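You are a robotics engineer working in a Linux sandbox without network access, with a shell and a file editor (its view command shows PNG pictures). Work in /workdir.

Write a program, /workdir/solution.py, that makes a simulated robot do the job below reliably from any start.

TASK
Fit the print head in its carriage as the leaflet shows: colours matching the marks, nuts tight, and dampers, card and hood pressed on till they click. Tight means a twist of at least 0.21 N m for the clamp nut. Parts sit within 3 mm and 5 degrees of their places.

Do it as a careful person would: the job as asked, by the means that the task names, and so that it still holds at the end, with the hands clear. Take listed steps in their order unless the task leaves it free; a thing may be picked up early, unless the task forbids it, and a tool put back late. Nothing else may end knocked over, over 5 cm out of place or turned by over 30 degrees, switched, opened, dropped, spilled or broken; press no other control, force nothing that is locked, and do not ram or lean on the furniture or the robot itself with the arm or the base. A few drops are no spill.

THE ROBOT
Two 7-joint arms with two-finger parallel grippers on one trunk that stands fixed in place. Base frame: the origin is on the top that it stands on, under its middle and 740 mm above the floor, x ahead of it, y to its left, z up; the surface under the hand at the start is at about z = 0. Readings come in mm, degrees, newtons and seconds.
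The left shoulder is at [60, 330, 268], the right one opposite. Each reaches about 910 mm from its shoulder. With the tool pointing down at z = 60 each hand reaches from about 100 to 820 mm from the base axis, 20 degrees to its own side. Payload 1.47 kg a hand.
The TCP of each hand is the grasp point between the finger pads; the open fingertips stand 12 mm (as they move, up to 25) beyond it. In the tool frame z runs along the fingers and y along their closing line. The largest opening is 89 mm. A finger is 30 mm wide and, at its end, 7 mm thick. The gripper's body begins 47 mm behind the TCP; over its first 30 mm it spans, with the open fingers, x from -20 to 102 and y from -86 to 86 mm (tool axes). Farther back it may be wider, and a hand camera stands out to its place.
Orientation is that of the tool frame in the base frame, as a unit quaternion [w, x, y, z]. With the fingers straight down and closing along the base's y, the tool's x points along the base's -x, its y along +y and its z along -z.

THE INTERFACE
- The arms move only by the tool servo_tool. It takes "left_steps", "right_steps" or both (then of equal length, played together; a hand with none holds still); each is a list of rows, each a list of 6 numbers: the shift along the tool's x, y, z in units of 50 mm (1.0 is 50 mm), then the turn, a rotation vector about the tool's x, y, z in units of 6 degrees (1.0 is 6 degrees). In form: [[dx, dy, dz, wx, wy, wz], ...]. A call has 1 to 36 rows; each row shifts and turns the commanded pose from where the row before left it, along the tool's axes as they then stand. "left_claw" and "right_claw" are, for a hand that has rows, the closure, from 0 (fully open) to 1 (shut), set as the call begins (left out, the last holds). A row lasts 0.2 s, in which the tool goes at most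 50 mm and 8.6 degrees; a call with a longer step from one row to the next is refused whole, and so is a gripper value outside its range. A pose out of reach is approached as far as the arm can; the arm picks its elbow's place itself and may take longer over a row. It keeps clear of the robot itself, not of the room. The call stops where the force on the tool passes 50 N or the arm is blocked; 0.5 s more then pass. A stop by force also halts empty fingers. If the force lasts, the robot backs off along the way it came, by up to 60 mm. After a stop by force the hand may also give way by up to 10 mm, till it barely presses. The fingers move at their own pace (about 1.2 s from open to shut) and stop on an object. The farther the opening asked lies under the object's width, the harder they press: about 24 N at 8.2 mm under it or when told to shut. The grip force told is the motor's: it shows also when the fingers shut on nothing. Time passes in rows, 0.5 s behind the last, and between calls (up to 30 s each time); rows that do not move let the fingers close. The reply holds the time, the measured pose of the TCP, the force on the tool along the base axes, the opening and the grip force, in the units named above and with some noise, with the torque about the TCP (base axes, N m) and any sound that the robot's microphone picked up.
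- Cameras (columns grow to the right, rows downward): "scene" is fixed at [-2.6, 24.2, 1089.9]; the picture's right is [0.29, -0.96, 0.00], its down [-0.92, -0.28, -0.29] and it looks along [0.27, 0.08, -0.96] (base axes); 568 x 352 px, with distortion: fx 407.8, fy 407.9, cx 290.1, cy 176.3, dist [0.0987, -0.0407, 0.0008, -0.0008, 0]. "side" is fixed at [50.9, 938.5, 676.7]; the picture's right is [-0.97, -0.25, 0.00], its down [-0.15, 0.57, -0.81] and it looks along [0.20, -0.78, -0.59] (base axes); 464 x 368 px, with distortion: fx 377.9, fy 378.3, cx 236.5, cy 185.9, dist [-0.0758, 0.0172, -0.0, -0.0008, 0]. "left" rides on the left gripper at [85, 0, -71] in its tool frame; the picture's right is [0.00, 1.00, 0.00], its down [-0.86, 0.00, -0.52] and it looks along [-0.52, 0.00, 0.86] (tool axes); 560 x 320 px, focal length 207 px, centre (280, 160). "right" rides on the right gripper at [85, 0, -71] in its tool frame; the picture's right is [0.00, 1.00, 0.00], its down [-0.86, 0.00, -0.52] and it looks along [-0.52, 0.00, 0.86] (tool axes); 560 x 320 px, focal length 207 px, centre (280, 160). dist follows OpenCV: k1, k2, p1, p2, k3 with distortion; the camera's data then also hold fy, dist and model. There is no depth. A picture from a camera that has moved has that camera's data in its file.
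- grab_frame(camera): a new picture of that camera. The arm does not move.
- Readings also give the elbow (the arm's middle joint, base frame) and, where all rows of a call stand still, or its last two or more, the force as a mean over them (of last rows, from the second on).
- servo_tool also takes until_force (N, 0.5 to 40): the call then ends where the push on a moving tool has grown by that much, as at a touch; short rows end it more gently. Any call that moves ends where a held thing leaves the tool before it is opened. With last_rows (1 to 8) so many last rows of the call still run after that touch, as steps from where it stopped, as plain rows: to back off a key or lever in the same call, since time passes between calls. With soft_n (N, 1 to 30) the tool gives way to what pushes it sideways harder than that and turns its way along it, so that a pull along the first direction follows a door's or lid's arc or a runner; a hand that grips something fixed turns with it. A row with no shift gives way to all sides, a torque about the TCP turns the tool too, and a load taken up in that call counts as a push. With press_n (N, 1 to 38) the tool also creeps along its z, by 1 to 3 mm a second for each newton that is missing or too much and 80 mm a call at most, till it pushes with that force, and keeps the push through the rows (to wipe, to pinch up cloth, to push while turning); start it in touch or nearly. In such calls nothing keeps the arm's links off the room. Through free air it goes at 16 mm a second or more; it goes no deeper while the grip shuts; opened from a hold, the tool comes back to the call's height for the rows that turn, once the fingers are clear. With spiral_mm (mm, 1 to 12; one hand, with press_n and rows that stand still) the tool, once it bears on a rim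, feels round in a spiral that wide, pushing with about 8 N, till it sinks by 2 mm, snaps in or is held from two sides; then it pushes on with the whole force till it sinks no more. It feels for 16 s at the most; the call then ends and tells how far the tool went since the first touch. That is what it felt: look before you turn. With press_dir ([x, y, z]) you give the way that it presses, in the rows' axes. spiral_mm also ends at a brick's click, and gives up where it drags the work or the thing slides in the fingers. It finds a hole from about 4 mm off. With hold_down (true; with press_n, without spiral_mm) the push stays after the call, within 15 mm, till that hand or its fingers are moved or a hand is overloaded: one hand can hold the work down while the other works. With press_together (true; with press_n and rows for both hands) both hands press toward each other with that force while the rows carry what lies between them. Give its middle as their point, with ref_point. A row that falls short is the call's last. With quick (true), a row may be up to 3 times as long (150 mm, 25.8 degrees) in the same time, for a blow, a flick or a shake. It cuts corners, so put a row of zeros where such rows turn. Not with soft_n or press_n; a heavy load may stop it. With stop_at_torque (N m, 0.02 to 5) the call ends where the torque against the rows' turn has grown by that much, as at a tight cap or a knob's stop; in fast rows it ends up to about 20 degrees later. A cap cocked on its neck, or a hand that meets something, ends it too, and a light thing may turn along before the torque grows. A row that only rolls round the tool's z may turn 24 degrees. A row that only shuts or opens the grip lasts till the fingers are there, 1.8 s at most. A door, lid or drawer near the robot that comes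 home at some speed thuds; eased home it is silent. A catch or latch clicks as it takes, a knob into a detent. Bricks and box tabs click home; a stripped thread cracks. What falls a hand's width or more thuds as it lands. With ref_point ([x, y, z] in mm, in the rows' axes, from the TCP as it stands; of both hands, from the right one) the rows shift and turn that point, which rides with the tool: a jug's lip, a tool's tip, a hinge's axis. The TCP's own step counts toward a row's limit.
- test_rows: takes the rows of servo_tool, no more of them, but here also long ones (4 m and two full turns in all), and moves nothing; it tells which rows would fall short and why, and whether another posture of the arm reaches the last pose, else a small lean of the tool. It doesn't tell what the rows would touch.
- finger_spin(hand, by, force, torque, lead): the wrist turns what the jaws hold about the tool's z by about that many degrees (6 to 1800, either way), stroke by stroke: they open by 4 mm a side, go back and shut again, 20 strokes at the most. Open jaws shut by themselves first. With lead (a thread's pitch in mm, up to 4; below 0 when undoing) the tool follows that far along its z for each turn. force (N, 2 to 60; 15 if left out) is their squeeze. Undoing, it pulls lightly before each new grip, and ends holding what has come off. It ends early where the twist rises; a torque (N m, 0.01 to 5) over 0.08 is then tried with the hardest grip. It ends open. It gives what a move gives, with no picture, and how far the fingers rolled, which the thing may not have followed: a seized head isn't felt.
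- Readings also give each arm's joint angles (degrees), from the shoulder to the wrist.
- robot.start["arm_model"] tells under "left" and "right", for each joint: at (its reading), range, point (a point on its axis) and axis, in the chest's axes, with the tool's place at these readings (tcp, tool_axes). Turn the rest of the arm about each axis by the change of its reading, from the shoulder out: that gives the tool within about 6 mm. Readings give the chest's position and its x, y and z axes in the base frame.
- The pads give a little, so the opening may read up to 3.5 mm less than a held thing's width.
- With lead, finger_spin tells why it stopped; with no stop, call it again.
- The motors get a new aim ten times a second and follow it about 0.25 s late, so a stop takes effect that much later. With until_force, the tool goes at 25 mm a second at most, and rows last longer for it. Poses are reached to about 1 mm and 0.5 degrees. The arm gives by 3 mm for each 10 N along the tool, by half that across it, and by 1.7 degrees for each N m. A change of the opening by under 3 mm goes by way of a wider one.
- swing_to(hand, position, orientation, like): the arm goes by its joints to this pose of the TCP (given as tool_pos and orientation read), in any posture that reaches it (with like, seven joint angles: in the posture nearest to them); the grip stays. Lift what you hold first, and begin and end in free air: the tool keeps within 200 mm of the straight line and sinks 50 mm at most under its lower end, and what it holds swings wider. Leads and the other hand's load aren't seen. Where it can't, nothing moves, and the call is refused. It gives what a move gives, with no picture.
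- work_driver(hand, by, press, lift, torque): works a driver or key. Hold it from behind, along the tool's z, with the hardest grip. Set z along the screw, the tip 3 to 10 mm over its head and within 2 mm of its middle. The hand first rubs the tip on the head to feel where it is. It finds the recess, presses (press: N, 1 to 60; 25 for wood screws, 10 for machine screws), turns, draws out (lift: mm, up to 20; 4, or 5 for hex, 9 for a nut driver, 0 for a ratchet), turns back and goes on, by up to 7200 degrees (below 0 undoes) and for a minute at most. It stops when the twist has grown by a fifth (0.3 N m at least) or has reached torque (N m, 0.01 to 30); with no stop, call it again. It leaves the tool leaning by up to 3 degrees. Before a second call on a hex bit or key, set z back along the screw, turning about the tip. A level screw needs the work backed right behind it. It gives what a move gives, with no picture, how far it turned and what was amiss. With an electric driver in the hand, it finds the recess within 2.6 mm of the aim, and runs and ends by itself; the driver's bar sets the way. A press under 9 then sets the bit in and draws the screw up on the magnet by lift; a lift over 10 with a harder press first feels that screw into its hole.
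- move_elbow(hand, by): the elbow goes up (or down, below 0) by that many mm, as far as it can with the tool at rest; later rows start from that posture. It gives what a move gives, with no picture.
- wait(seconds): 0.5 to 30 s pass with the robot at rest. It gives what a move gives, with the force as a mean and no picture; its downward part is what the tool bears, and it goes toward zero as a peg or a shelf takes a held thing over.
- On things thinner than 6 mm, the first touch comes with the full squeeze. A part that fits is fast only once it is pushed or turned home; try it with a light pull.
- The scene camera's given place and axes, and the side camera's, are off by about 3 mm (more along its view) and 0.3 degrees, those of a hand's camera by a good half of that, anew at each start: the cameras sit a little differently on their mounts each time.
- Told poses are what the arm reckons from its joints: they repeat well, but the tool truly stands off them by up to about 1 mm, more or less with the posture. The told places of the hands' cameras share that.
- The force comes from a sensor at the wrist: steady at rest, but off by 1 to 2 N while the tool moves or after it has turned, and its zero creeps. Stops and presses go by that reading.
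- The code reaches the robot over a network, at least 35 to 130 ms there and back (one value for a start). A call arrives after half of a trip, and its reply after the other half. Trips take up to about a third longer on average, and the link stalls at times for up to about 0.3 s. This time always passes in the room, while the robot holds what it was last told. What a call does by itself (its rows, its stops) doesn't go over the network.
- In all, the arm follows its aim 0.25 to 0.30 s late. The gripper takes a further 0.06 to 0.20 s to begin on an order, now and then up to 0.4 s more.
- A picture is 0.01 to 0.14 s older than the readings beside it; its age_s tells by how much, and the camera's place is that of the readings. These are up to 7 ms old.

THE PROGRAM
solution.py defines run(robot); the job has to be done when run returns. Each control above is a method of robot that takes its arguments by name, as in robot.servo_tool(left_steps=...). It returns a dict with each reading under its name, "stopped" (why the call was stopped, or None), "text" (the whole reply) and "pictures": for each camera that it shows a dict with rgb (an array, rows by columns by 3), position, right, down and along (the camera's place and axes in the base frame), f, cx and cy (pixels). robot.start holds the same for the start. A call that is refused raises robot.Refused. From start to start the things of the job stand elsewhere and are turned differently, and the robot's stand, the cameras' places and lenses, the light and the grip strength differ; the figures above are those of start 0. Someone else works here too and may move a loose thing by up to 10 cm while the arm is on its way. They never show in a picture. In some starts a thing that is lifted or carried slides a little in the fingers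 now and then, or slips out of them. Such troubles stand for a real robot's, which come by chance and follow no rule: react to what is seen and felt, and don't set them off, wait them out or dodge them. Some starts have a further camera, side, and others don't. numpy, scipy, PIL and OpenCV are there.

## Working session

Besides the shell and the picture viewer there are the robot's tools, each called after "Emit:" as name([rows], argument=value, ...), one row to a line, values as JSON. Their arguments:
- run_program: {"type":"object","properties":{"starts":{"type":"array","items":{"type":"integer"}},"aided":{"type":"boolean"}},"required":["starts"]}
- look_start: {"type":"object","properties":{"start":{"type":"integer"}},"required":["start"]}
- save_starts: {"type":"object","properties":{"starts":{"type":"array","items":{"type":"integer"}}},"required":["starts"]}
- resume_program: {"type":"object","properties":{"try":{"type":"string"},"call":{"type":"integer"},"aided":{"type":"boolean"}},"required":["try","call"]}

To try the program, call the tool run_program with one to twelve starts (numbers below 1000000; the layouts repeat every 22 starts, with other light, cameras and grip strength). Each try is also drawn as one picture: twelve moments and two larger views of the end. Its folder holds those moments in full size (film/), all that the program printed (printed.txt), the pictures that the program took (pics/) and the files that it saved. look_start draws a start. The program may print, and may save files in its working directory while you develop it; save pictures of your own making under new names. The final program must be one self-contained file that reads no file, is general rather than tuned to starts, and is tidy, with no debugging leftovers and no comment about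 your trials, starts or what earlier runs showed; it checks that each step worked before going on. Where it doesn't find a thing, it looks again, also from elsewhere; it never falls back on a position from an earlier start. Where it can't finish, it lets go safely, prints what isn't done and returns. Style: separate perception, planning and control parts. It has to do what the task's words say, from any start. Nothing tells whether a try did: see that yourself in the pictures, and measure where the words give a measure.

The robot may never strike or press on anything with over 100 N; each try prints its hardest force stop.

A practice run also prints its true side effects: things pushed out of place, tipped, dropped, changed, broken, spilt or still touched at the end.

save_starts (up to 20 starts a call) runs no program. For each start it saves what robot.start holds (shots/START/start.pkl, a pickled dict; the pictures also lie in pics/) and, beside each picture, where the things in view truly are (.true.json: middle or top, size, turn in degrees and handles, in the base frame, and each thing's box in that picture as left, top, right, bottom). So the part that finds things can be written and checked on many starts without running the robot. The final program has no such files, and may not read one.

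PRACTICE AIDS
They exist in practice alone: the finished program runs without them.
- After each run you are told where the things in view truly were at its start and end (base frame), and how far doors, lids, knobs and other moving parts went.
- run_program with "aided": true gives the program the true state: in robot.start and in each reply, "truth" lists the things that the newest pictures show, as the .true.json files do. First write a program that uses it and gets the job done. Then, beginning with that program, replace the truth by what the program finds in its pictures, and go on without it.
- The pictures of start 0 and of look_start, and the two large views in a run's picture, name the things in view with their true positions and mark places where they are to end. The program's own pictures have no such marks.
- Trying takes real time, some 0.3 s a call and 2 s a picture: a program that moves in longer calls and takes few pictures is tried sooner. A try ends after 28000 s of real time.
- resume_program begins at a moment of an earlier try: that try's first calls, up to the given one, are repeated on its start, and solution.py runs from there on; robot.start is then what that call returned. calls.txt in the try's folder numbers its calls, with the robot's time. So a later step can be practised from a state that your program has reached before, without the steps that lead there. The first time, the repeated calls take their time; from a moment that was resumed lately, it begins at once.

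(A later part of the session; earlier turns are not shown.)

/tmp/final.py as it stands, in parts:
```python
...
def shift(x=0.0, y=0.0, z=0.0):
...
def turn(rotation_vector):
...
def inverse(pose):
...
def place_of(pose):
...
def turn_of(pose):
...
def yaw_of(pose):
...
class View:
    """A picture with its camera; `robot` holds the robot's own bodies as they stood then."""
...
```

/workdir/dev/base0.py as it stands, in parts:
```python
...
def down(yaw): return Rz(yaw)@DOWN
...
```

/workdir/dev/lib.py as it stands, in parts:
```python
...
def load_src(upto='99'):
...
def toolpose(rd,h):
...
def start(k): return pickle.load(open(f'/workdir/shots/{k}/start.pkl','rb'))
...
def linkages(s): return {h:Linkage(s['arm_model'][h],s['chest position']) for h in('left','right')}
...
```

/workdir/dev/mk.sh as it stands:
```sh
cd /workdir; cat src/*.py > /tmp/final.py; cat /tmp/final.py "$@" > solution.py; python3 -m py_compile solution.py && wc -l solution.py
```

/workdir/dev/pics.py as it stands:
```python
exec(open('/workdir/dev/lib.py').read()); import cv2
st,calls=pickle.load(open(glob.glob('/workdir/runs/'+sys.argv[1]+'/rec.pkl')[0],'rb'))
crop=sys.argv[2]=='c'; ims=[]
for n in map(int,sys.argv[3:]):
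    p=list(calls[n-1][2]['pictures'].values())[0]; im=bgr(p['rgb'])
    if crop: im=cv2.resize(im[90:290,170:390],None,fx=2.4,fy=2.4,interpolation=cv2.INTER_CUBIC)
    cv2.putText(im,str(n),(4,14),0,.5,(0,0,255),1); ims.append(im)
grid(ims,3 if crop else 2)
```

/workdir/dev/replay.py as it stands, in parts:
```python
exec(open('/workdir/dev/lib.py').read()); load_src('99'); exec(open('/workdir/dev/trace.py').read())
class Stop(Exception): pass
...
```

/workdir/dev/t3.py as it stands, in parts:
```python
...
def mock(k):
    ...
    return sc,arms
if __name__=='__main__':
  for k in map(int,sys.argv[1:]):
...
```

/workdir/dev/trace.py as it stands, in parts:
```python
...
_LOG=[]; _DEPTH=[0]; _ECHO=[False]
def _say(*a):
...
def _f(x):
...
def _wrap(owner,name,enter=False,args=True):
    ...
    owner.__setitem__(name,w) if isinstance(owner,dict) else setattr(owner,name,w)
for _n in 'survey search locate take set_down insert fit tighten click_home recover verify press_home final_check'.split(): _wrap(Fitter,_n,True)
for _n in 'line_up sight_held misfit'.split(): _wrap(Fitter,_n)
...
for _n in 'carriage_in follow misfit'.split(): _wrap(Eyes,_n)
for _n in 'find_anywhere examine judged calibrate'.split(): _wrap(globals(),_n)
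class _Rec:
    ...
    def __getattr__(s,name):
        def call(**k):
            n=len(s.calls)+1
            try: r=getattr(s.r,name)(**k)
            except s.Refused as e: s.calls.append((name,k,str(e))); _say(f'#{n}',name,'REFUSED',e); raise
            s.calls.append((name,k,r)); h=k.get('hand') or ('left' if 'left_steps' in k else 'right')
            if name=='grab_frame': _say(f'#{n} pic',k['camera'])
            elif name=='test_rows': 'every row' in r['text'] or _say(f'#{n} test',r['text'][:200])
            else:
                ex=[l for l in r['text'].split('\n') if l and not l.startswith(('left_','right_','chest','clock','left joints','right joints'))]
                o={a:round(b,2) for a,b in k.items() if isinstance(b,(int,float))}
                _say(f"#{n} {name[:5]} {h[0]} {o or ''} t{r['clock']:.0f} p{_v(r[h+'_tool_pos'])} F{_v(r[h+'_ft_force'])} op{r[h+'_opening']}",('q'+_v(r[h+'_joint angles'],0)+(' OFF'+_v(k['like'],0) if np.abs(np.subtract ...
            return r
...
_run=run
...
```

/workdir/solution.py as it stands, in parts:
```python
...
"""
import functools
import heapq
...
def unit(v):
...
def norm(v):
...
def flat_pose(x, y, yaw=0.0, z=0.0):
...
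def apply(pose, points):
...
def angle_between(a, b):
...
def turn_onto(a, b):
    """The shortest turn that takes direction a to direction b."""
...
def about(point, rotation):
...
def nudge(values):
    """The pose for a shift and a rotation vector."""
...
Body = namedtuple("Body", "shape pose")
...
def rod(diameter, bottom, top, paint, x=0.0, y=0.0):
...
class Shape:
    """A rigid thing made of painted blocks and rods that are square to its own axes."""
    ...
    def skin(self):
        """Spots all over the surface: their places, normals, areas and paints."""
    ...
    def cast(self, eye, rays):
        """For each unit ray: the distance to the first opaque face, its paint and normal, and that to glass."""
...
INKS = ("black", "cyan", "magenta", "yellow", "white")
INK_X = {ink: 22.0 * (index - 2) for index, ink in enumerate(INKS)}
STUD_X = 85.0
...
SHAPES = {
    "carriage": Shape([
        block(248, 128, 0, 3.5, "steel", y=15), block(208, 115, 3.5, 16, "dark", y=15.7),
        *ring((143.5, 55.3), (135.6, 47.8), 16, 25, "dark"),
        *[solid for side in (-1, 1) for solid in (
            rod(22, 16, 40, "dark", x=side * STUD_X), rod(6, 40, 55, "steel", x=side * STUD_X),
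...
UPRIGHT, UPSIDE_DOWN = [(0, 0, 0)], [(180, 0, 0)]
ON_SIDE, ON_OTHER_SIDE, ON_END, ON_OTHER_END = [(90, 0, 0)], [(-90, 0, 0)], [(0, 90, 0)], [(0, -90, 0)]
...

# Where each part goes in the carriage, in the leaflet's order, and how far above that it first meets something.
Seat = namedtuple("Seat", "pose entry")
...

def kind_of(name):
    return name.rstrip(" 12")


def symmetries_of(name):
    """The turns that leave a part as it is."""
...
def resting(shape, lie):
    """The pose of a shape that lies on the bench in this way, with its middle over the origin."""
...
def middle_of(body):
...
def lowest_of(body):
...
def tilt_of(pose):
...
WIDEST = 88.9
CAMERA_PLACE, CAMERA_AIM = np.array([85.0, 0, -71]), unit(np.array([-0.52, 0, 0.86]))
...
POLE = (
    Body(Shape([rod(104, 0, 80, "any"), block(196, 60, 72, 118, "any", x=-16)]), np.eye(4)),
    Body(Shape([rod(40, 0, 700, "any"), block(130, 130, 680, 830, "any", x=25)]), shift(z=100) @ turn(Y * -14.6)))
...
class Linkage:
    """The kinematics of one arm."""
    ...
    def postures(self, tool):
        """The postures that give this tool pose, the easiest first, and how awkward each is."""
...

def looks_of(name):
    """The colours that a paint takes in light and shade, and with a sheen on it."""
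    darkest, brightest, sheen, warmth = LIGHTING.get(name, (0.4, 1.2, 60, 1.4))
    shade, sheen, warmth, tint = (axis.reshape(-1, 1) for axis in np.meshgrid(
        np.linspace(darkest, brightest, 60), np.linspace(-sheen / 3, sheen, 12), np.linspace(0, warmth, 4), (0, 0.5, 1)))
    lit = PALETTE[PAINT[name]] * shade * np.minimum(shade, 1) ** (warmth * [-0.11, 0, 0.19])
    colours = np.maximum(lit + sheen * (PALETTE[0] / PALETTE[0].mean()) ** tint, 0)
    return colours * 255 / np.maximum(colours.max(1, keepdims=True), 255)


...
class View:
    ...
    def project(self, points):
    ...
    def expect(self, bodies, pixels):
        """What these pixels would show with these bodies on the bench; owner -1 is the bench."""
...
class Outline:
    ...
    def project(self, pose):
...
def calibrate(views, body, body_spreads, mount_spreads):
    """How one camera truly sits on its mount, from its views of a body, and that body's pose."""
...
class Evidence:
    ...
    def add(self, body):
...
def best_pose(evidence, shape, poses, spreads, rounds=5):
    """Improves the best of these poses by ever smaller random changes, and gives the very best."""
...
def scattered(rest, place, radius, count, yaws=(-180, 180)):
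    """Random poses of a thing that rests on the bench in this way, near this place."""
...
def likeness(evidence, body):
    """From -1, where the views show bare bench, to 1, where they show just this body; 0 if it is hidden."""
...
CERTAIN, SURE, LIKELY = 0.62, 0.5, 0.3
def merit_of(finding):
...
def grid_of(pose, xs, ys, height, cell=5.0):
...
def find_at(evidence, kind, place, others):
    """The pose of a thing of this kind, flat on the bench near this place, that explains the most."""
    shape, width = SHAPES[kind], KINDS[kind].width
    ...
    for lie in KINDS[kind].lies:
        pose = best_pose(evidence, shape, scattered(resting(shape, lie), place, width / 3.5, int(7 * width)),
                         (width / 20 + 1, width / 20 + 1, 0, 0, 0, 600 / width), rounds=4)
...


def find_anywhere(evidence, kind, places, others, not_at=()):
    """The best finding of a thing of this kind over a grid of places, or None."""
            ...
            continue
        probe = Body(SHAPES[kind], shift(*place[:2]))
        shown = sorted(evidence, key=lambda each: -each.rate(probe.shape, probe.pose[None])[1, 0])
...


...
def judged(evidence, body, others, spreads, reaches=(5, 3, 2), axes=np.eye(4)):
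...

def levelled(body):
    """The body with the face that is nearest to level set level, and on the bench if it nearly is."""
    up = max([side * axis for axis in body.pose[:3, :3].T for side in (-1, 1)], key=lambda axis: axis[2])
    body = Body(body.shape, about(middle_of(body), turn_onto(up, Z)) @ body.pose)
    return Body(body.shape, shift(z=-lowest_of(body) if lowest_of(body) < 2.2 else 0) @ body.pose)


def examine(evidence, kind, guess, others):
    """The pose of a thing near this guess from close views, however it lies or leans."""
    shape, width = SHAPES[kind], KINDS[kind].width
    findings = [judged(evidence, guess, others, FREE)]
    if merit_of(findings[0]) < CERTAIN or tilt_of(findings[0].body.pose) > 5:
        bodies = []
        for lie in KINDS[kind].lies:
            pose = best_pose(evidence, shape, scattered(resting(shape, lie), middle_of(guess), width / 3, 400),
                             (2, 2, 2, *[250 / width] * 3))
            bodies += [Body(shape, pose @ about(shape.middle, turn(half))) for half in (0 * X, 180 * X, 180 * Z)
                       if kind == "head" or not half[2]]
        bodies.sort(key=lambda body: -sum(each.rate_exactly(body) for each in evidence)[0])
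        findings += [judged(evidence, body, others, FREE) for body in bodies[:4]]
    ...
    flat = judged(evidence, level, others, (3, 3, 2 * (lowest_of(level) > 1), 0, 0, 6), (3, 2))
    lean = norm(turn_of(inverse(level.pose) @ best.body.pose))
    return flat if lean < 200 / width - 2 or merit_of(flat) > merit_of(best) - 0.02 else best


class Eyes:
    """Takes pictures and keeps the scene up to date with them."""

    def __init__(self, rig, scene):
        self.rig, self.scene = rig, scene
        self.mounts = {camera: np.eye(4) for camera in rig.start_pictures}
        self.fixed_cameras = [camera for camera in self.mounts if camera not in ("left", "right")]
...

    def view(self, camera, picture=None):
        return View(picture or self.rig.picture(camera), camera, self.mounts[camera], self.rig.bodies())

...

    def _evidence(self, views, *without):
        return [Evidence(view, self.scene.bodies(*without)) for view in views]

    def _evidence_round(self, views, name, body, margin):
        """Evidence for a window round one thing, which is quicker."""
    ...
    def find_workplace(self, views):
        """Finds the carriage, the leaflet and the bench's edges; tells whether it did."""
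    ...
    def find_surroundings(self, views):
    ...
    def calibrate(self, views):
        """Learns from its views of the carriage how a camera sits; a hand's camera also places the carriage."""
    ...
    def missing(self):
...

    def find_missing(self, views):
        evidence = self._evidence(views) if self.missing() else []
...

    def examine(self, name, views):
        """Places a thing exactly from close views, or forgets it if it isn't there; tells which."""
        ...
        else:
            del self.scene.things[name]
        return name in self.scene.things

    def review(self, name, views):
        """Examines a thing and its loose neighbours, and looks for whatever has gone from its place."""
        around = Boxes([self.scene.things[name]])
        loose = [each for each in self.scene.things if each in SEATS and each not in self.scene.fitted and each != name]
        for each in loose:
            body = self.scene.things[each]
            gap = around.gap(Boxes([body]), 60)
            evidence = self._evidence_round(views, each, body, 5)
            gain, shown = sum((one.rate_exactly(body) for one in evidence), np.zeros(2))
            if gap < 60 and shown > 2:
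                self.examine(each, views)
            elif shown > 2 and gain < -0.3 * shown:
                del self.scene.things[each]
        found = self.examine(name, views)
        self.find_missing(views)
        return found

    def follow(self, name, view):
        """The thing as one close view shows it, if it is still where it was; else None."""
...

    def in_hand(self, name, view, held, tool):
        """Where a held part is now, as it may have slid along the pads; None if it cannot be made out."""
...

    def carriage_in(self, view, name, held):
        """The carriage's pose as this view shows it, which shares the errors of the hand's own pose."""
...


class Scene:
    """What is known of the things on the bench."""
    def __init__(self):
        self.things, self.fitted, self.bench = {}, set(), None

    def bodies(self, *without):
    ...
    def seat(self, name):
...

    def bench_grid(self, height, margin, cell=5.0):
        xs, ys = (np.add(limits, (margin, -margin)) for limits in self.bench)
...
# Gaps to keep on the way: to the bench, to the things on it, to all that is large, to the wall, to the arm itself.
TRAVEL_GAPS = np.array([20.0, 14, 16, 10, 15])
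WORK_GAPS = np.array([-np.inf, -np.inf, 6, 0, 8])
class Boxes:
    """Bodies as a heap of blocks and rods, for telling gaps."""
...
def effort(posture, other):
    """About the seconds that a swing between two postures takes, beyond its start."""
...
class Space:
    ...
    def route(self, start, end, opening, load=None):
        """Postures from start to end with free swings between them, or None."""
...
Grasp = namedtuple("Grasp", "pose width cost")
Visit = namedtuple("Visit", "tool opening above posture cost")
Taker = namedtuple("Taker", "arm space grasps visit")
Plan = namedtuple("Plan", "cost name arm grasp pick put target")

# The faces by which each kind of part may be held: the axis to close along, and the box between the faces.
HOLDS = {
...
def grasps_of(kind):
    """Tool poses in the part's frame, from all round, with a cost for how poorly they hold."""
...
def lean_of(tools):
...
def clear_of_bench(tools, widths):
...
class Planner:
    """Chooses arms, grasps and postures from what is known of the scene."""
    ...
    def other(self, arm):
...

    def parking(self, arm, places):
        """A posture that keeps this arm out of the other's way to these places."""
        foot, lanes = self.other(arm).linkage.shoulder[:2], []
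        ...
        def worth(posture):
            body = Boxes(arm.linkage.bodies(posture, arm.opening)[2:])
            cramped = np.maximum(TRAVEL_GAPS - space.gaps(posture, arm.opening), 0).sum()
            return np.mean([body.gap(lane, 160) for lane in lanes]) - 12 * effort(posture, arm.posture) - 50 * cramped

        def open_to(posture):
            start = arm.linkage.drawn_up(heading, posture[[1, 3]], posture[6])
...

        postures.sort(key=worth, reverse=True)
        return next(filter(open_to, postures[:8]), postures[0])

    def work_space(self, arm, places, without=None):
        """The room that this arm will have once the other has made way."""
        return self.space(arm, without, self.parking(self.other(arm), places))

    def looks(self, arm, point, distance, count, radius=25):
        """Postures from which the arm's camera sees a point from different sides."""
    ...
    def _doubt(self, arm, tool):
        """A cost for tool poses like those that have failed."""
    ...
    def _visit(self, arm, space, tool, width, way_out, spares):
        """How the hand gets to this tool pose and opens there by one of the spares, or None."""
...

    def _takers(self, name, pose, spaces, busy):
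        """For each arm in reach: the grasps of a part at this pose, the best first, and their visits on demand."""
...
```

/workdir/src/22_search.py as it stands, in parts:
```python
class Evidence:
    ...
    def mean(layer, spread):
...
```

```bash
cd /workdir && python3 - <<'E'
import pickle,numpy as np
np.set_printoptions(precision=2,suppress=True,linewidth=170)
st,c=pickle.load(open('/workdir/runs/007_start21/rec.pkl','rb'))
for i in (134,135,136,159,160,161,162):
    n,k,r=c[i-1]; h='left' if i<140 else 'right'; print(i,n,{a:np.array(b).round(2).tolist() if 'steps' in a else '' for a,b in k.items()},r['clock'],r[h+'_tool_pos'],r[h+'_orientation'],r['stopped'],[l for l in r['text'].split('\n') if not l.startswith(('left_','right_','chest','clock'))])
E
```

```text
134 servo_tool {'left_steps': [[0.0, 0.0, 0.0, 0.0, 0.0, 0.0], [0.0, 0.0, 0.0, 0.0, 0.0, 0.0], [0.0, 0.0, 0.0, 0.0, 0.0, 0.0], [0.0, 0.0, 0.0, 0.0, 0.0, 0.0], [0.0, 0.0, 0.0, 0.0, 0.0, 0.0], [0.0, 0.0, 0.0, 0.0, 0.0, 0.0]], 'press_n': ''} 352.8 [338.6, -145.2, 95.6] [0.014, -0.382, 0.924, -0.004] None ["left joints allow a turn about the tool's z of: [140.0, -280.0]"]
135 servo_tool {'left_steps': [[0.0, 0.0, 0.0, 0.0, 0.0, 0.0]], 'left_claw': ''} 354.8 [338.3, -145.0, 96.1] [0.014, -0.382, 0.924, -0.004] None ["left joints allow a turn about the tool's z of: [110.0, -280.0]"]
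136 servo_tool {'left_steps': [[0.0, 0.0, -0.24, 0.0, 0.0, 0.0], [0.0, 0.0, -0.24, 0.0, 0.0, 0.0], [-0.0, 0.0, -0.24, 0.0, 0.0, 0.0], [0.0, -0.0, -0.24, 0.0, 0.0, 0.0], [0.0, 0.0, -0.24, 0.0, 0.0, 0.0]]} 356.5 [334.8, -141.3, 135.6] [0.014, -0.382, 0.924, 0.005] None ["left joints allow a turn about the tool's z of: [110.0, -280.0]"]
159 servo_tool {'right_steps': [[0.0, 0.0, 0.0, 0.0, 0.0, 0.0], [0.0, 0.0, 0.0, 0.0, 0.0, 0.0], [0.0, 0.0, 0.0, 0.0, 0.0, 0.0], [0.0, 0.0, 0.0, 0.0, 0.0, 0.0], [0.0, 0.0, 0.0, 0.0, 0.0, 0.0], [0.0, 0.0, 0.0, 0.0, 0.0, 0.0]], 'press_n': ''} 392.3 [362.7, -150.5, 109.8] [-0.008, 0.926, -0.378, -0.015] None ["right joints allow a turn about the tool's z of: [110.0, -290.0]"]
160 servo_tool {'right_steps': [[0.0, 0.0, 0.0, 0.0, 0.0, 0.0]], 'right_claw': ''} 394.8 [363.8, -150.6, 111.0] [-0.007, 0.926, -0.378, -0.015] None ["right joints allow a turn about the tool's z of: [110.0, -290.0]"]
161 servo_tool {'right_steps': [[0.0, 0.0, -0.24, 0.0, 0.0, 0.0], [0.0, 0.0, -0.24, 0.0, 0.0, 0.0], [0.0, -0.0, -0.24, 0.0, 0.0, 0.0], [0.0, 0.0, -0.24, 0.0, 0.0, 0.0], [0.0, 0.0, -0.24, 0.0, 0.0, 0.0]]} 396.5 [356.5, -152.1, 154.7] [-0.008, 0.926, -0.378, -0.015] None ["right joints allow a turn about the tool's z of: [110.0, -300.0]"]
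162 swing_to {'hand': '', 'position': '', 'like': '', 'orientation': ''} 399.2 [640.7, -335.6, 120.0] [-0.001, -0.501, 0.866, -0.002] None []
```

```bash
cd /workdir && python3 dev/pics.py 007_start3 c 46 49 51; grep -n -E "pic|sight_held|fit " runs/007_start21/trace.txt | sed -n 10,48p | cut -c1-90 | tr '\n' ';' | tr -s ' '
```

```text
25: #21 pic scene;40:> fit head;45: #25 pic right;47: #27 pic right;60: #30 pic right;65: #34 pic right;68: = sight_held (0.6,-0.4,36.6)(-0.0,0.3,-0.1) ;73: #38 pic right;76: = sight_held (-0.1,-0.0,36.7)(0.0,0.2,-0.0) ;80: #40 pic right;83: = sight_held (-0.1,0.0,36.7)(0.0,0.1,-0.0) ;90:> fit frame;94: #47 pic right;96: #49 pic right;106: #53 pic right;111: #57 pic right;114: = sight_held (0.6,-0.3,23.0)(-0.0,-0.1,-0.2) ;118: #60 pic right;121: = sight_held (0.4,-0.3,23.0)(-0.0,-0.1,-0.2) ;125: #62 pic right;128: = sight_held (0.2,-0.5,23.0)(-0.0,-0.2,-0.2) ;135:> fit nut 1;139: #69 pic right;141: #71 pic right;150: #74 pic right;155: #78 pic right;158: = sight_held (0.4,-0.0,29.8)(0.0,0.1,30.0) ;162: #81 pic right;165: = sight_held (-1.4,-0.1,31.3)(-0.3,-1.0,30.0) ;169: #83 pic right;172: = sight_held (-1.4,-0.0,31.3)(-0.3,-1.0,30.0) ;180:> fit nut 2;184: #91 pic right;186: #93 pic right;198: #96 pic right;203: #100 pic right;206: = sight_held (1.4,-0.0,30.5)(-0.0,-0.1,0.0) ;210: #103 pic right;213: = sight_held (0.3,-0.0,31.4)(0.0,-1.9,0.0) ;
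```

View /workdir/v/m.png

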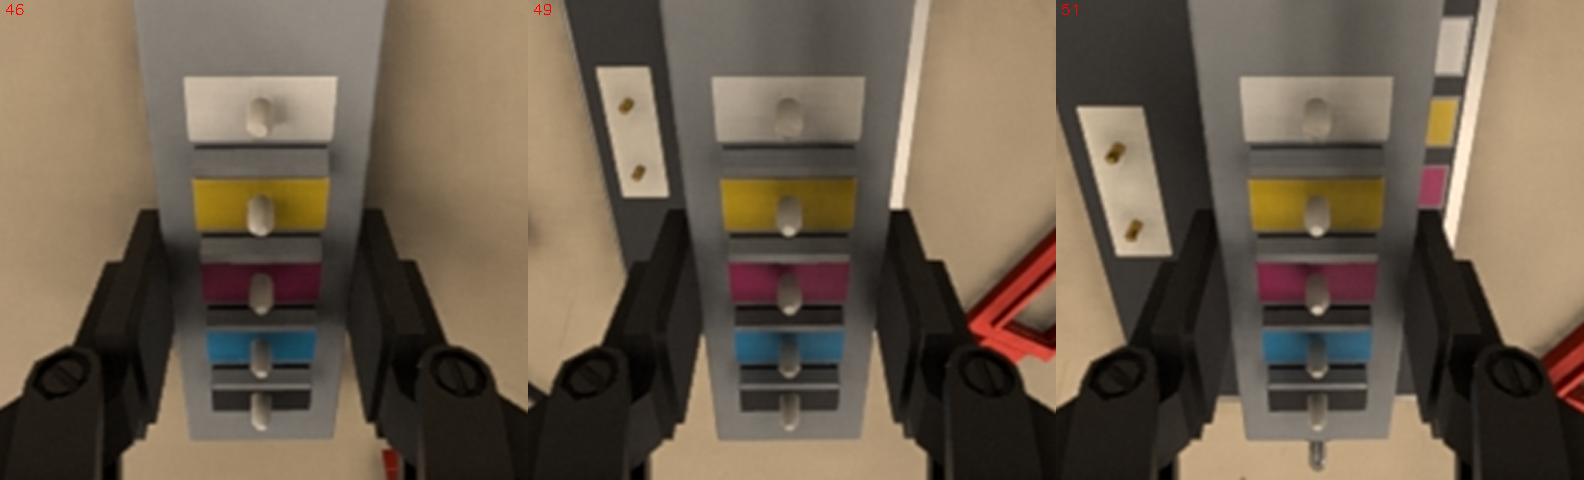

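```bash
cd /workdir && export OMP_NUM_THREADS=1 OPENBLAS_NUM_THREADS=1 && cat > /tmp/a.py <<'E'
exec(open('/workdir/dev/lib.py').read()); load_src('25')
for f in ('007_start3','007_start21'):
    st,calls=pickle.load(open(f'/workdir/runs/{f}/rec.pkl','rb')); rd=dict(st)
    for i,(n,k,r) in enumerate(calls[:62],1):
        if isinstance(r,str): continue
        rd.update(r)
        if n=='grab_frame' and k['camera'] in('left','right') and i>22:
            p=r['pictures'][k['camera']]; v=View(p); T=toolpose(rd,k['camera']); M=inverse(T)@v.told
            print(i,k['camera'],place_of(M),turn_of(M),round(yaw_of(T)),p['f'],p['cx'])
E
python3 /tmp/a.py; grep calib runs/007_start*/trace.txt | cut -c1-150
```

```text
23 left [ 84.71  -1.62 -70.88] [-24.62 -24.42  87.56] 150 207.4 280.0
25 left [ 83.72   0.81 -70.58] [-24.49 -24.38  87.75] 60 207.4 280.0
28 left [ 84.01   0.58 -70.87] [-24.56 -24.36  87.72] 62 207.4 280.0
32 left [ 84.27   0.44 -70.47] [-24.56 -24.4   87.74] 62 207.4 280.0
37 left [ 84.04   0.82 -70.45] [-24.4  -24.44  87.69] 60 207.4 280.0
39 left [ 85.66   1.21 -70.59] [-24.35 -24.31  87.51] -30 207.4 280.0
42 left [ 83.85   0.96 -71.03] [-24.44 -24.4   87.8 ] 50 207.4 280.0
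46 left [ 84.13   0.82 -70.53] [-24.43 -24.42  87.76] 49 207.4 280.0
49 left [ 86.6   -0.24 -70.63] [-24.33 -24.38  87.54] -90 207.4 280.0
51 left [ 86.4    0.1  -70.83] [-24.31 -24.43  87.62] -90 207.4 280.0
58 right [ 84.95  -0.83 -70.69] [-24.45 -24.76  87.47] -60 207.4 280.0
60 right [ 85.63   0.7  -71.32] [-24.24 -24.41  87.75] 0 207.4 280.0
25 right [ 84.84   0.11 -70.66] [-24.26 -24.48  87.45] 60 207.4 280.0
27 right [ 84.4   -0.58 -70.78] [-24.45 -24.35  87.4 ] 150 207.4 280.0
30 right [ 85.     0.02 -70.94] [-24.41 -24.28  87.51] 107 207.4 280.0
34 right [ 85.18  -0.24 -70.97] [-24.38 -24.3   87.49] 107 207.4 280.0
38 right [ 84.91   0.21 -71.04] [-24.47 -24.38  87.54] -45 207.4 280.0
40 right [ 84.84   0.25 -70.84] [-24.49 -24.36  87.6 ] -45 207.4 280.0
47 right [ 85.1   -0.15 -70.7 ] [-24.46 -24.31  87.5 ] 0 207.4 280.0
49 right [ 84.9   -0.16 -71.2 ] [-24.41 -24.42  87.51] -90 207.4 280.0
53 right [ 85.01  -0.12 -70.8 ] [-24.44 -24.34  87.66] -179 207.4 280.0
57 right [ 85.61  -0.18 -70.7 ] [-24.49 -24.36  87.54] -179 207.4 280.0
60 right [ 85.28   0.06 -71.  ] [-24.4  -24.4   87.54] 135 207.4 280.0
62 right [ 85.    -0.23 -71.  ] [-24.4  -24.38  87.6 ] 135 207.4 280.0
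runs/007_start21/trace.txt: = calibrate  (1.0,-0.5,0.6)(-0.1,0.0,-0.0) (380.1,-158.5,27.5)y-45.0t0.0 
runs/007_start21/trace.txt: = calibrate  (0.2,-1.1,2.4)(-0.3,0.1,0.0) (379.1,-158.9,27.5)y-44.8t0.0 
runs/007_start21/trace.txt: = calibrate  (-0.2,0.3,-1.2)(-0.0,-0.0,0.1) (379.1,-158.9,27.5)y-44.8t0.0 
runs/007_start21/trace.txt: = calibrate  (0.9,0.1,-3.0)(0.0,0.1,-0.0) (379.1,-158.9,27.5)y-44.8t0.0 
runs/007_start3/trace.txt: = calibrate  (-0.2,-1.5,-2.9)(-0.3,0.0,0.0) (355.4,219.9,27.5)y-90.1t0.0 
runs/007_start3/trace.txt: = calibrate  (0.8,0.7,-3.2)(-0.3,0.1,0.1) (355.6,218.4,27.5)y-90.1t0.0 
runs/007_start3/trace.txt: = calibrate  (-0.4,-1.7,-0.3)(0.4,-0.0,0.0) (355.6,218.4,27.5)y-90.1t0.0 
runs/007_start3/trace.txt: = calibrate  (-0.2,-0.9,-4.4)(0.1,-0.1,0.1) (355.6,218.4,27.5)y-90.1t0.0 
```

```bash
cd /workdir && export OMP_NUM_THREADS=1 OPENBLAS_NUM_THREADS=1 && cat > /tmp/a.py <<'E'
exec(open('/workdir/dev/lib.py').read()); load_src('25')
N=shift(85,0,-71)@turn((-24.4,-24.4,87.56))
print(N.round(4).tolist())
for f in ('007_start3','007_start21'):
    st,calls=pickle.load(open(f'/workdir/runs/{f}/rec.pkl','rb')); rd=dict(st); R={'left':[],'right':[]}
    for i,(n,k,r) in enumerate(calls,1):
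        if isinstance(r,str): continue
        rd.update(r)
        if n=='grab_frame' and k['camera'] in R:
            h=k['camera'];p=r['pictures'][h]; v=View(p); T=toolpose(rd,h)@N
            R[h].append(np.r_[place_of(v.told)-place_of(T),turn_of(v.told@inverse(T)),place_of(T)[:2],rd[h+'_joint angles'][[0,1,3]]])
    for h in R:
        a=np.array(R[h]); print(f,h,len(a),a.mean(0)[:6],a.std(0)[:6])
    if f=='007_start3': print(np.array(R['right']).round(1))
for k in range(12):
    s=start(k); print(k,*[np.r_[place_of(View(s['pictures'][h]).told)-place_of(toolpose(s,h)@N),turn_of(View(s['pictures'][h]).told@inverse(toolpose(s,h)@N))].round(1) for h in('left','right')])
E
python3 /tmp/a.py
```

```text
[[0.0003, -0.8559, -0.5171, 85.0], [1.0, 0.0003, 0.0001, 0.0], [0.0001, -0.5171, 0.8559, -71.0], [0.0, 0.0, 0.0, 1.0]]Traceback (most recent call last):
  File "/tmp/a.py", line 11, in <module>
    R[h].append(np.r_[place_of(v.told)-place_of(T),turn_of(v.told@inverse(T)),place_of(T)[:2],rd[h+'_joint angles'][[0,1,3]]])
                                                                                              ~~~~~~~~~~~~~~~~~~~~~^^^^^^^^^
TypeError: list indices must be integers or slices, not list
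```

```bash
cd /workdir && export OMP_NUM_THREADS=1 OPENBLAS_NUM_THREADS=1 && sed -i "s/,rd\[h+'_joint angles'\]\[\[0,1,3\]\]//" /tmp/a.py && python3 /tmp/a.py
```

```text
[[0.0003, -0.8559, -0.5171, 85.0], [1.0, 0.0003, 0.0001, 0.0], [0.0001, -0.5171, 0.8559, -71.0], [0.0, 0.0, 0.0, 1.0]]
007_start3 left 16 [-0.02 -1.39 -0.26 -0.05 -0.07 -0.1 ] [0.22 0.27 0.28 0.05 0.06 0.08]
007_start3 right 10 [-0.21  0.06 -0.28  0.06 -0.07 -0.07] [0.55 0.35 0.23 0.13 0.06 0.07]
[[ -0.7  -0.2  -0.5   0.2  -0.2  -0.1 225.5 220. ]
 [ -0.2   0.1   0.    0.1  -0.1  -0.  355.1 348.7]
 [  0.    0.2  -0.1  -0.   -0.1  -0.1 483.4 219.4]
 [  0.    0.2  -0.4  -0.1  -0.    0.1 353.9  89.4]
 [  0.6   0.6  -0.3   0.3  -0.   -0.1 276.2 145.5]
 [  0.7  -0.7   0.   -0.   -0.1  -0.2 359.5 289.8]
 [ -1.   -0.2  -0.7   0.2   0.   -0.  337.7 207.3]
 [ -0.4   0.1  -0.2  -0.1  -0.2  -0.1 308.9 343.6]
 [ -0.9   0.5  -0.4  -0.   -0.   -0.2 319.8 280.7]
 [ -0.3   0.   -0.4  -0.   -0.1  -0.  277.2 146.4]]
007_start21 left 8 [ 1.5   0.08 -0.36  0.01  0.01 -0.01] [0.24 0.27 0.26 0.06 0.04 0.05]
007_start21 right 38 [-0.06 -0.2  -0.14  0.03  0.01  0.01] [0.2  0.23 0.17 0.05 0.05 0.06]
0 [ 0.3 -1.4 -0.1  0.1  0.   0.1] [-0.3 -0.2 -0.3 -0.  -0.   0. ]
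1 [ 0.2 -1.4 -0.2  0.1 -0.  -0.1] [-0.3 -0.  -0.1  0.   0.  -0.1]
2 [ 1.3 -1.5 -0.5 -0.1  0.  -0. ] [-0.3  0.1 -0.  -0.1  0.  -0.1]
3 [-0.2 -1.5 -0.7 -0.  -0.1 -0.1] [ 0.   0.5 -0.1 -0.  -0.1 -0.1]
4 [-1.7  0.1 -0.5 -0.   0.1 -0.1] [-0.1 -0.3  0.  -0.   0.1 -0.1]
5 [ 1.4  0.5 -0.3 -0.1  0.  -0. ] [ 0.1 -0.2  0.  -0.1  0.   0. ]
6 [ 0.6 -1.1 -0.6 -0.1 -0.  -0. ] [-0.4 -0.2  0.  -0.1  0.   0. ]
7 [-1.3 -0.2 -0.3 -0.1 -0.1 -0. ] [ 0.1  0.3  0.1 -0.  -0.1 -0.1]
8 [ 0.2  1.9 -0.1 -0.   0.   0.1] [ 0.1  0.1 -0.3  0.1  0.  -0. ]
9 [ 1.8 -0.1 -0.4 -0.   0.  -0. ] [ 0.  -0.5  0.1 -0.   0.  -0. ]
10 [-1.6 -0.2 -0.6  0.1 -0.   0.1] [-0.   0.  -0.1  0.1  0.1  0. ]
11 [ 1.5  0.7 -0.2  0.  -0.  -0. ] [ 0.  -0.4  0.  -0.  -0.   0. ]
```

```bash
cd /workdir && cat > dev/ed.py <<'E'
def sub(f,a,b):
    p='/workdir/src/'+[x for x in __import__('os').listdir('/workdir/src') if x.startswith(f)][0] if f[0].isdigit() else f
    s=open(p).read(); assert s.count(a)==1,(f,s.count(a),a[:60]); open(p,'w').write(s.replace(a,b))
def span(f,a,z,b):
    """replace from the start of a up to (not including) z; z None = end"""
    p='/workdir/src/'+[x for x in __import__('os').listdir('/workdir/src') if x.startswith(f)][0] if f[0].isdigit() else f
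    s=open(p).read(); assert s.count(a)==1,(f,s.count(a),a[:60]); i=s.index(a); j=len(s) if z is None else s.index(z,i+1); open(p,'w').write(s[:i]+b+s[j:])
E
python3 - <<'E'
exec(open('/workdir/dev/ed.py').read())
sub('30','TRAVEL_GAPS = np.array([20.0,','TRAVEL_GAPS = np.array([50.0,')
# planner: several parkings
sub('32','Taker = namedtuple("Taker", "arm space grasps visit")\nPlan = namedtuple("Plan", "cost name arm grasp pick put target")',
 'Setup = namedtuple("Setup", "arm parking space cost")\nTaker = namedtuple("Taker", "setup grasps visit")\nPlan = namedtuple("Plan", "cost name arm parking grasp pick put target")')
sub('32','''    def parking(self, arm, places):
        """A posture that keeps this arm out of the other's way to these places."""''','''    def parkings(self, arm, places):
        """A few postures that keep this arm out of the other's way to these places, the best first."""''')
span('32','            cramped = np.maximum(TRAVEL_GAPS','        def open_to','''            gaps = [body.gap(lane, 160) for lane in lanes]
            cramped = np.maximum(TRAVEL_GAPS - space.gaps(posture, arm.opening), 0).sum()
            trouble = effort(posture, arm.posture) + self._doubt(arm, arm.linkage.tool(posture))
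            return (np.mean(gaps) + min(gaps)) / 2 - 12 * trouble - 50 * cramped

''')
span('32','        postures.sort(key=worth','    def looks','''        postures.sort(key=worth, reverse=True)
        chosen = []
        for posture in postures[:16]:
            if len(chosen) < 3 and all(abs(posture[0] - each[0]) > 35 for each in chosen) and open_to(posture):
                chosen.append(posture)
        return chosen or postures[:1]

''')
span('32','    def _takers(',None,'''    def _setups(self, name, busy):
        """Each arm with the room that it has once the other has made way; a change of arms costs more."""
        places, setups = [middle_of(self.scene.things[each]) for each in (name, "carriage")], []
        for arm in self.arms:
            for rank, parking in enumerate(self.parkings(self.other(arm), places)):
                setups.append(Setup(arm, parking, self.space(arm, name, parking), 1.5 * rank + 3 * (arm is not busy)))
        return sorted(setups, key=lambda setup: setup.cost)

    def _takers(self, name, pose, setups):
        """For each setup in reach: the grasps of a part at this pose, the best first, and their visits on demand."""
        turns = symmetries_of(name)[:6] if kind_of(name) == "nut" else [np.eye(4)]
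        grasps = [grasp._replace(pose=each @ grasp.pose) for each in turns for grasp in grasps_of(kind_of(name))]
        poses, widths, costs = (np.array(column) for column in zip(*grasps))
        costs = np.where(clear_of_bench(pose @ poses, widths), costs + lean_of(pose @ poses) / 15, np.inf)
        order = np.argsort(costs)[:np.isfinite(costs).sum()]

        @functools.cache
        def pick(arm, space, index):
            tool = pose @ poses[order[index]]
            return self._visit(arm, space, tool, widths[order[index]], -60 * tool[:3, 2], (16, 8))

        return [Taker(setup, Grasp(poses[order], widths[order], costs[order]), functools.partial(pick, setup.arm, setup.space))
                for setup in setups if norm(place_of(pose) - setup.arm.linkage.shoulder) < 950]

    def _best_plan(self, name, takers, targets, seating, bound):
        """The cheapest way to take a part to one of these poses; for seating, the tool points straight down there."""
        best = None
        for ((arm, parking, space, toll), grasps, visit), target in itertools.product(takers, targets):
            tools = target @ grasps.pose
            costs = toll + grasps.cost + lean_of(tools) / 15
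            costs[~clear_of_bench(tools, grasps.width) | seating & (lean_of(tools) > 2)] = np.inf
            for index in np.argsort(costs):
                if costs[index] >= bound:
                    break
                pick, grasp = visit(index), Grasp(*(column[index] for column in grasps))
                if pick and costs[index] + pick.cost < bound:
                    put = self._visit(arm, space, tools[index], grasp.width, Z * LIFT, (12, 7))
                    cost = put and costs[index] + pick.cost + put.cost + 0.3 * effort(pick.posture, put.posture)
                    if put and seating and kind_of(name) == "nut":
                        cost += max(abs(put.posture[6]) - 80, 0) / 15
                    if put and cost < bound:
                        best, bound = Plan(cost, name, arm, parking, grasp, pick, put, target), cost
        return best

    def _fitting(self, name, takers, bound):
        """A plan that takes a part straight to its seat, or None."""
        targets = [self.scene.seat(name) @ symmetry for symmetry in symmetries_of(name)]
        return self._best_plan(name, takers, targets, True, bound)

    def _clearings(self, name, arm):
        """Free places on the bench in easy reach of this arm, the best first."""
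        body, others = self.scene.things[name], Boxes([*self.scene.bodies(name), *POLE])
        radius = norm(body.shape.high - body.shape.low) / 2
        disc, options = Shape([rod(2 * radius, 0, 120, "any")]), []
        for place in self.scene.bench_grid(radius + 90, 30).reshape(-1, 3):
            reaches = [norm((place - each.linkage.shoulder)[:2]) for each in (arm, self.other(arm))]
            if 260 < reaches[0] < 620 and reaches[1] > 220:
                gap = Boxes([Body(disc, shift(*place))]).gap(others, 70)
                if gap > 8:
                    options.append((norm(place - middle_of(body)) / 200 + abs(reaches[0] - 430) / 150 - gap / 20, place))
        places = []
        for _, place in sorted(options, key=lambda option: option[0]):
            if all(norm(place - chosen) > 80 for chosen in places):
                places.append(place)
        return places[:3]

    def _settings(self, name, takers, lies):
        """Plans that set a part down in the open in one of these ways, the best first."""
        plans, clearings = [], {arm: self._clearings(name, arm) for arm in self.arms}
        for taker, lie, yaw in itertools.product(takers, lies, range(0, 360, 45)):
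            for rank, place in enumerate(clearings[taker.setup.arm]):
                target = flat_pose(*place[:2], yaw) @ resting(SHAPES[kind_of(name)], lie)
                if not any(lie) or angle_between(target[:3, 2], (taker.setup.arm.linkage.shoulder - place) * (1, 1, 0)) < 35:
                    plan = self._best_plan(name, [taker], [target], False, min([p.cost for p in plans] + [40]) + 1.5)
                    plans += [plan._replace(cost=plan.cost + rank / 2)] if plan else []
        return sorted(plans, key=lambda plan: plan.cost)

    def _standing(self, name, setups, takers):
        """A plan that sets a part down upright where it can be fitted from, or None."""
        return next((plan for plan in self._settings(name, takers, UPRIGHT)[:8]
                     if self._fitting(name, self._takers(name, plan.target, setups), 30)), None)

    def next_move(self, name, busy):
        """The plan that brings a part nearest to its seat, or None.

        That is to the seat itself; else upright into the open; else onto its side with its top toward the arm,
        from where it can be stood up; else a neighbour out of its way.
        """
        for each in [name, *self.scene.neighbours(name, 45)]:
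            pose, setups = self.scene.things[each].pose, self._setups(each, busy)
            takers = self._takers(each, pose, setups)
            direct = each == name and self._fitting(each, takers, 40)
            if direct and (direct.cost < 18 or self.scene.on_seat(name)):
                return direct
            plan = self._standing(each, setups, takers)
            if direct and not (plan and plan.cost < direct.cost):
                return direct
            if plan is None and tilt_of(pose) > 30:
                plan = next(iter(self._settings(each, takers, ON_SIDE + ON_OTHER_SIDE + ON_END + ON_OTHER_END)), None)
            if plan:
                return plan
        return None
''')
sub('32','# The faces by which','LIFT = 56.0\n\n# The faces by which')
span('26','    def bench_grid',None,'''    def loose(self):
        return [name for name in self.things if name in SEATS and name not in self.fitted]

    def neighbours(self, name, reach):
        """The loose parts within this gap of a thing, the nearest first."""
        around = Boxes([self.things[name]])
        gaps = {each: around.gap(Boxes([self.things[each]]), reach) for each in self.loose() if each != name}
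        return sorted((each for each in gaps if gaps[each] < reach), key=gaps.get)

    def misfit(self, name, pose):
        """How far a part at this pose is beside its seat, above it, and turned from it."""
        offset = inverse(self.seat(name)) @ pose
        turned = min(norm(turn_of(offset @ symmetry)) for symmetry in symmetries_of(name))
        return norm(offset[:2, 3]), offset[2, 3], tilt_of(offset) if kind_of(name) == "nut" else turned

    def on_seat(self, name):
        """Whether a part has found its seat, though it may not be home yet."""
        beside, above, turned = self.misfit(name, self.things[name].pose)
        return beside < 2.5 and above < SEATS[name].catch + 1 and turned < 6

    def bench_grid(self, margin, cell):
        xs, ys = (np.add(limits, (margin, -margin)) for limits in self.bench)
        return grid_of(self.carriage, xs, ys, 0, cell)

    def ground(self, places):
        """These places, raised onto whatever stands there."""
        eye, flat = Z * 1e5, places.reshape(-1, 3)
        depths = [shape.cast(apply(inverse(pose), eye), unit(flat - eye) @ pose[:3, :3])[0]
                  for shape, pose in self.bodies("leaflet", *self.loose())]
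        heights = np.maximum(np.linalg.norm(flat - eye, axis=1) - np.min(depths, axis=0), 0)
        return places + heights.reshape(*places.shape[:-1], 1) * Z
''')
span('12','# Where each part goes','\n\ndef kind_of','''# Where each part goes in the carriage, in the leaflet's order; how far above that it first meets its rim or pin;
# and how far above that it may still stand when it has gone in but is not yet pressed or turned home.
Seat = namedtuple("Seat", "pose entry catch")
SEATS = {
    "head": Seat(shift(z=16), 9, 2), "frame": Seat(shift(z=40), 15, 2),
    "nut 1": Seat(shift(-STUD_X, 0, 48), 7, 9), "nut 2": Seat(shift(STUD_X, 0, 48), 7, 9),
    **{ink: Seat(shift(INK_X[ink], 0, 40), 9, 5.5) for ink in INKS},
    "card": Seat(shift(0, 58, 16), 7, 4.5), "hood": Seat(shift(z=48), 5, 3.5),
}
''')
# perception
sub('22','''        pose = best_pose(evidence, shape, scattered(resting(shape, lie), place, width / 3.5, int(7 * width)),''','''        rest = shift(z=max(place[2] - shape.middle[2], 0)) @ resting(shape, lie)
        pose = best_pose(evidence, shape, scattered(rest, place, width / 3.5, int(7 * width)),''')
sub('22','probe = Body(SHAPES[kind], shift(*place[:2]))','probe = Body(SHAPES[kind], shift(*place - SHAPES[kind].middle))')
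span('24','def levelled','def examine','''def levelled(body):
    """The body with the face that is nearest to level set level, and on the bench if it nearly is."""
    up = max([side * axis for axis in body.pose[:3, :3].T for side in (-1, 1)], key=lambda axis: axis[2])
    body = Body(body.shape, about(middle_of(body), turn_onto(up, Z)) @ body.pose)
    return Body(body.shape, shift(z=-lowest_of(body) if lowest_of(body) < 2.5 else 0) @ body.pose)


def rolled_level(body):
    """A round body, rolled about its axis so that its x is level."""
    x, y = body.pose[2, :2]
    return Body(body.shape, body.pose @ turn(Z * math.degrees(math.atan2(-x, y))))


def displacement(body, other):
    """How far apart two poses of a body put any point of it."""
    return np.linalg.norm(apply(body.pose - other.pose, body.shape.points), axis=1).max()


''')
sub('24','''            pose = best_pose(evidence, shape, scattered(resting(shape, lie), middle_of(guess), width / 3, 400),
                             (2, 2, 2, *[250 / width] * 3))''','''            rest = shift(z=max(lowest_of(guess), 0)) @ resting(shape, lie)
            pose = best_pose(evidence, shape, scattered(rest, middle_of(guess), width / 3, 400), (2, 2, 2, *[250 / width] * 3))''')
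span('24','    lean = norm(turn_of','\n\nclass Eyes','''    if displacement(level, best.body) < 3.5 or merit_of(flat) > merit_of(best) - 0.02:
        best = flat
    body = Body(shape, shift(z=max(-lowest_of(best.body), 0)) @ best.body.pose)
    return best._replace(body=rolled_level(body) if kind == "nut" else body)
''')
span('24','    def view(self, camera','    def _evidence(','''    def view(self, camera):
        return View(self.rig.picture(camera), camera, self.mounts[camera], self.rig.bodies())

    def overview(self):
        return [self.view(camera) for camera in self.mounts]

''')
sub('24','for camera in rig.start_pictures}','for camera in rig.cameras}')
span('24','    def find_missing','    def examine(self','''    def _find(self, name, evidence):
        kind, places = kind_of(name), self.scene.ground(self.scene.bench_grid(25, 5.0))
        return find_anywhere(evidence, kind, places + Z * SHAPES[kind].middle[2], self.scene.bodies(name),
                             [place for each, place in self.phantoms if each == kind])

    def find_missing(self, views):
        evidence = self._evidence(views) if self.missing() else []
        for name in self.missing():
            finding = self._find(name, evidence)
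            if finding and merit_of(finding) > LIKELY:
                self.scene.things[name] = finding.body
                for each in evidence:
                    each.add(finding.body)

''')
span('24','    def review','    def follow','''    def review(self, name, views):
        """Examines a thing and its loose neighbours, and follows up whatever else has left its place."""
        for each in set(self.scene.loose()) - {name}:
            body = self.scene.things[each]
            if likeness(self._evidence_round(views, each, body, 5), body) < -0.2:
                finding = self._find(each, self._evidence(views, each))
                if finding and merit_of(finding) > SURE - 0.1:
                    self.scene.things[each] = finding.body
        for each in self.scene.neighbours(name, 60):
            body = self.scene.things[each]
            if not self.examine(each, views) and likeness(self._evidence_round(views, each, body, 5), body) > -0.2:
                self.scene.things[each] = body
        found = self.examine(name, views)
        self.find_missing(views)
        return found

''')
span('24','    def in_hand','    def carriage_in','''    def in_hand(self, name, view, held, tool, spreads, reaches):
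        return judged(self._evidence_round([view], name, held, 20), held, self.scene.bodies(name), spreads, reaches, tool)

    def just_gripped(self, name, view, held, tool):
        """Where a part is between the fingers, before it is lifted."""
        finding = self.in_hand(name, view, held, tool, (1, 0.3, 0.02, 0.02, 0.02, 0.2), (4, 2))
        return finding.body if merit_of(finding) > LIKELY else held

    def slid(self, name, view, held, tool):
        """Where a held part is now if it has slid along the pads, else None."""
        steady = self.in_hand(name, view, held, tool, (0.1, 0.1, 0, 0, 0, 0), (2,))
        moved = self.in_hand(name, view, held, tool, (4, 0.1, 4, 0, 8, 0), (12, 8, 5, 3, 2))
        before, after = (view.project(apply(body.pose, body.shape.skin[0])) for body in (held, moved.body))
        plain = np.linalg.norm(after - before, axis=1).mean() > 1.5 and merit_of(moved) > merit_of(steady) + 0.05
        return moved.body if plain else None

''')
E
cat > src/40_control.py <<'E'


# ======================================================================================
# Control
# ======================================================================================

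TOUCH, BUMP = 5.0, 15.0


class Mishap(Exception):
    """Something did not go as planned; the step may be tried again."""


class Rig:
    """The link to the robot, with its newest readings."""

    def __init__(self, robot):
        self.robot, self.readings, self.cameras = robot, dict(robot.start), list(robot.start["pictures"])
        self.arms = [Arm(self, name) for name in ("left", "right")]

    def call(self, control, **arguments):
        try:
            reply = getattr(self.robot, control)(**arguments)
        except self.robot.Refused as refusal:
            raise Mishap(f"{control} was refused: {refusal}") from None
        self.readings.update(reply)
        return reply

    def picture(self, camera):
        """A new picture. A hand's camera is placed by its tool, once that has come to rest."""
        place = {}
        for arm in self.arms:
            if arm.name == camera:
                self.call("wait", seconds=0.5)
                place["position"] = apply(arm.tool, CAMERA_PLACE)
        return {**self.call("grab_frame", camera=camera)["pictures"][camera], **place}

    def bodies(self):
        return [*POLE, *(body for arm in self.arms for body in arm.linkage.bodies(arm.posture, arm.opening))]


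class Arm:
    """One arm's readings and plain moves. `aim` is the tool pose that it was last sent to."""

    def __init__(self, rig, name):
        self.rig, self.name = rig, name
        self.linkage = Linkage(rig.readings["arm_model"][name], rig.readings["chest position"])
        self.aim = self.tool

    def reading(self, what):
        return np.array(self.rig.readings[f"{self.name}_{what}"], float)

    @property
    def tool(self):
        pose = shift(*self.reading("tool_pos"))
        pose[:3, :3] = Rotation.from_quat(np.roll(self.reading("orientation"), -1)).as_matrix()
        return pose

    @property
    def posture(self):
        return self.reading("joint angles")

    @property
    def opening(self):
        return float(np.clip(self.reading("opening"), 0, WIDEST))

    def _rows_to(self, target, step):
        way, rotation = place_of(target) - place_of(self.aim), turn_of(inverse(self.aim) @ target)
        count = min(36, max(1, math.ceil(norm(way) / step), math.ceil(norm(rotation) / 3)))
        poses = [shift(*way * k / count) @ self.aim @ turn(rotation * k / count) for k in range(count + 1)]
        changes = [inverse(before) @ after for before, after in itertools.pairwise(poses)]
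        return {f"{self.name}_steps": [np.r_[place_of(change) / 50, turn_of(change) / 6].tolist() for change in changes]}

    def _still_row(self):
        return {f"{self.name}_steps": [[0.0] * 6]}

    def reaches(self, target):
        return "fall short" not in self.rig.call("test_rows", **self._rows_to(target, 20))["text"]

    def glide(self, target, force=TOUCH, step=5.0):
        """Goes straight to a tool pose, by so many mm a row, or till it meets this force."""
        reply = self.rig.call("servo_tool", **self._rows_to(target, step), until_force=force)
        way, rest = unit(place_of(target) - place_of(self.aim) + 1e-9), place_of(target) - place_of(self.tool)
        if not reply["stopped"] and norm(rest) < 5:
            self.aim = target
        elif "row's line" in reply["text"] and norm(turn_of(inverse(self.aim) @ target)) < 0.5:
            self.aim = shift(*-way * (way @ rest)) @ target
        else:
            self.aim = self.tool
        return reply

    def feel_round(self, radius):
        """Presses lightly straight down and feels round in a spiral for the way in."""
        self.rig.call("servo_tool", **self._still_row(), press_n=8, spiral_mm=radius, press_dir=(-self.aim[2, :3]).tolist())
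        self.aim = self.tool

    def open_to(self, opening):
        closure = float(np.clip(1 - opening / WIDEST, 0, 1))
        self.rig.call("servo_tool", **self._still_row(), **{f"{self.name}_claw": closure})

    def swing(self, posture, halvings=3):
        """Goes by the joints to a posture, in parts where the tool would stray far from the straight line."""
        start, target = self.posture, self.linkage.tool(posture)
        stray = place_of(self.linkage.tool((start + posture) / 2)) - (place_of(self.tool) + place_of(target)) / 2
        if not halvings or norm(stray) < 120 and stray[2] > -30:
            try:
                reply = self.rig.call(
                    "swing_to", hand=self.name, position=place_of(target).tolist(), like=posture.tolist(),
                    orientation=np.roll(Rotation.from_matrix(target[:3, :3]).as_quat(), 1).tolist())
            except Mishap:
                if not halvings:
                    raise
            else:
                self.aim = self.tool if reply["stopped"] else target
                if reply["stopped"]:
                    raise Mishap(f"a swing was stopped: {reply['stopped']}")
                return
        self.swing((start + posture) / 2, halvings - 1)
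        self.swing(posture, halvings - 1)

    def spin(self, **arguments):
        reply = self.rig.call("finger_spin", hand=self.name, **arguments)
        self.aim = self.tool
        return reply


class Pilot:
    """Takes the arms about. One works at a time, while the other keeps out of its way."""

    def __init__(self, rig, planner):
        self.arms, self.planner, self.busy = rig.arms, planner, None

    def travel(self, arm, posture, name=None, load=None):
        """Goes to a posture, with the named part as a load whose pose is in the tool frame."""
        way = self.planner.space(arm, name).route(arm.posture, posture, arm.opening, load)
        try:
            if way is None:
                raise Mishap("there is no free way")
            for stop in way:
                arm.swing(stop)
        except Mishap:
            self.planner.failures.append((arm, arm.linkage.tool(posture)))
            raise

    def park(self, arm, posture):
        if effort(posture, arm.posture) > 0.05:
            self.travel(arm, posture)

    def make_way(self, arm, places):
        self.park(arm, self.planner.parkings(arm, places)[0])

    def arms_for(self, place):
        """The arms, the one that is handier for this place first."""
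        def awkwardness(arm):
            reach = norm((place - arm.linkage.shoulder)[:2])
            return max(230 - reach, (reach - 520) / 2, 0) + (0 if arm is self.busy else 25)

        return sorted(self.arms, key=awkwardness)
E
cat > src/42_hand.py <<'E'


NUT_TORQUE, THREAD_PITCH = 0.3, 1.0
CLICK_FORCES = (14, 22, 32)


class Carry:
    """Carries out one plan: takes a part, and fits it or sets it down. `held` is its pose in the tool frame."""

    def __init__(self, plan, pilot, eyes):
        self.plan, self.arm, self.name = plan, plan.arm, plan.name
        self.pilot, self.eyes, self.scene = pilot, eyes, eyes.scene
        self.shape, self.origin = self.scene.things[self.name]
        self.held = None

    def run(self):
        """Whatever happens, the hand ends empty and clear."""
        try:
            self.take()
            if self.scene.on_seat(self.name):
                self.finish()
            elif self.scene.misfit(self.name, self.plan.target)[0] < 1:
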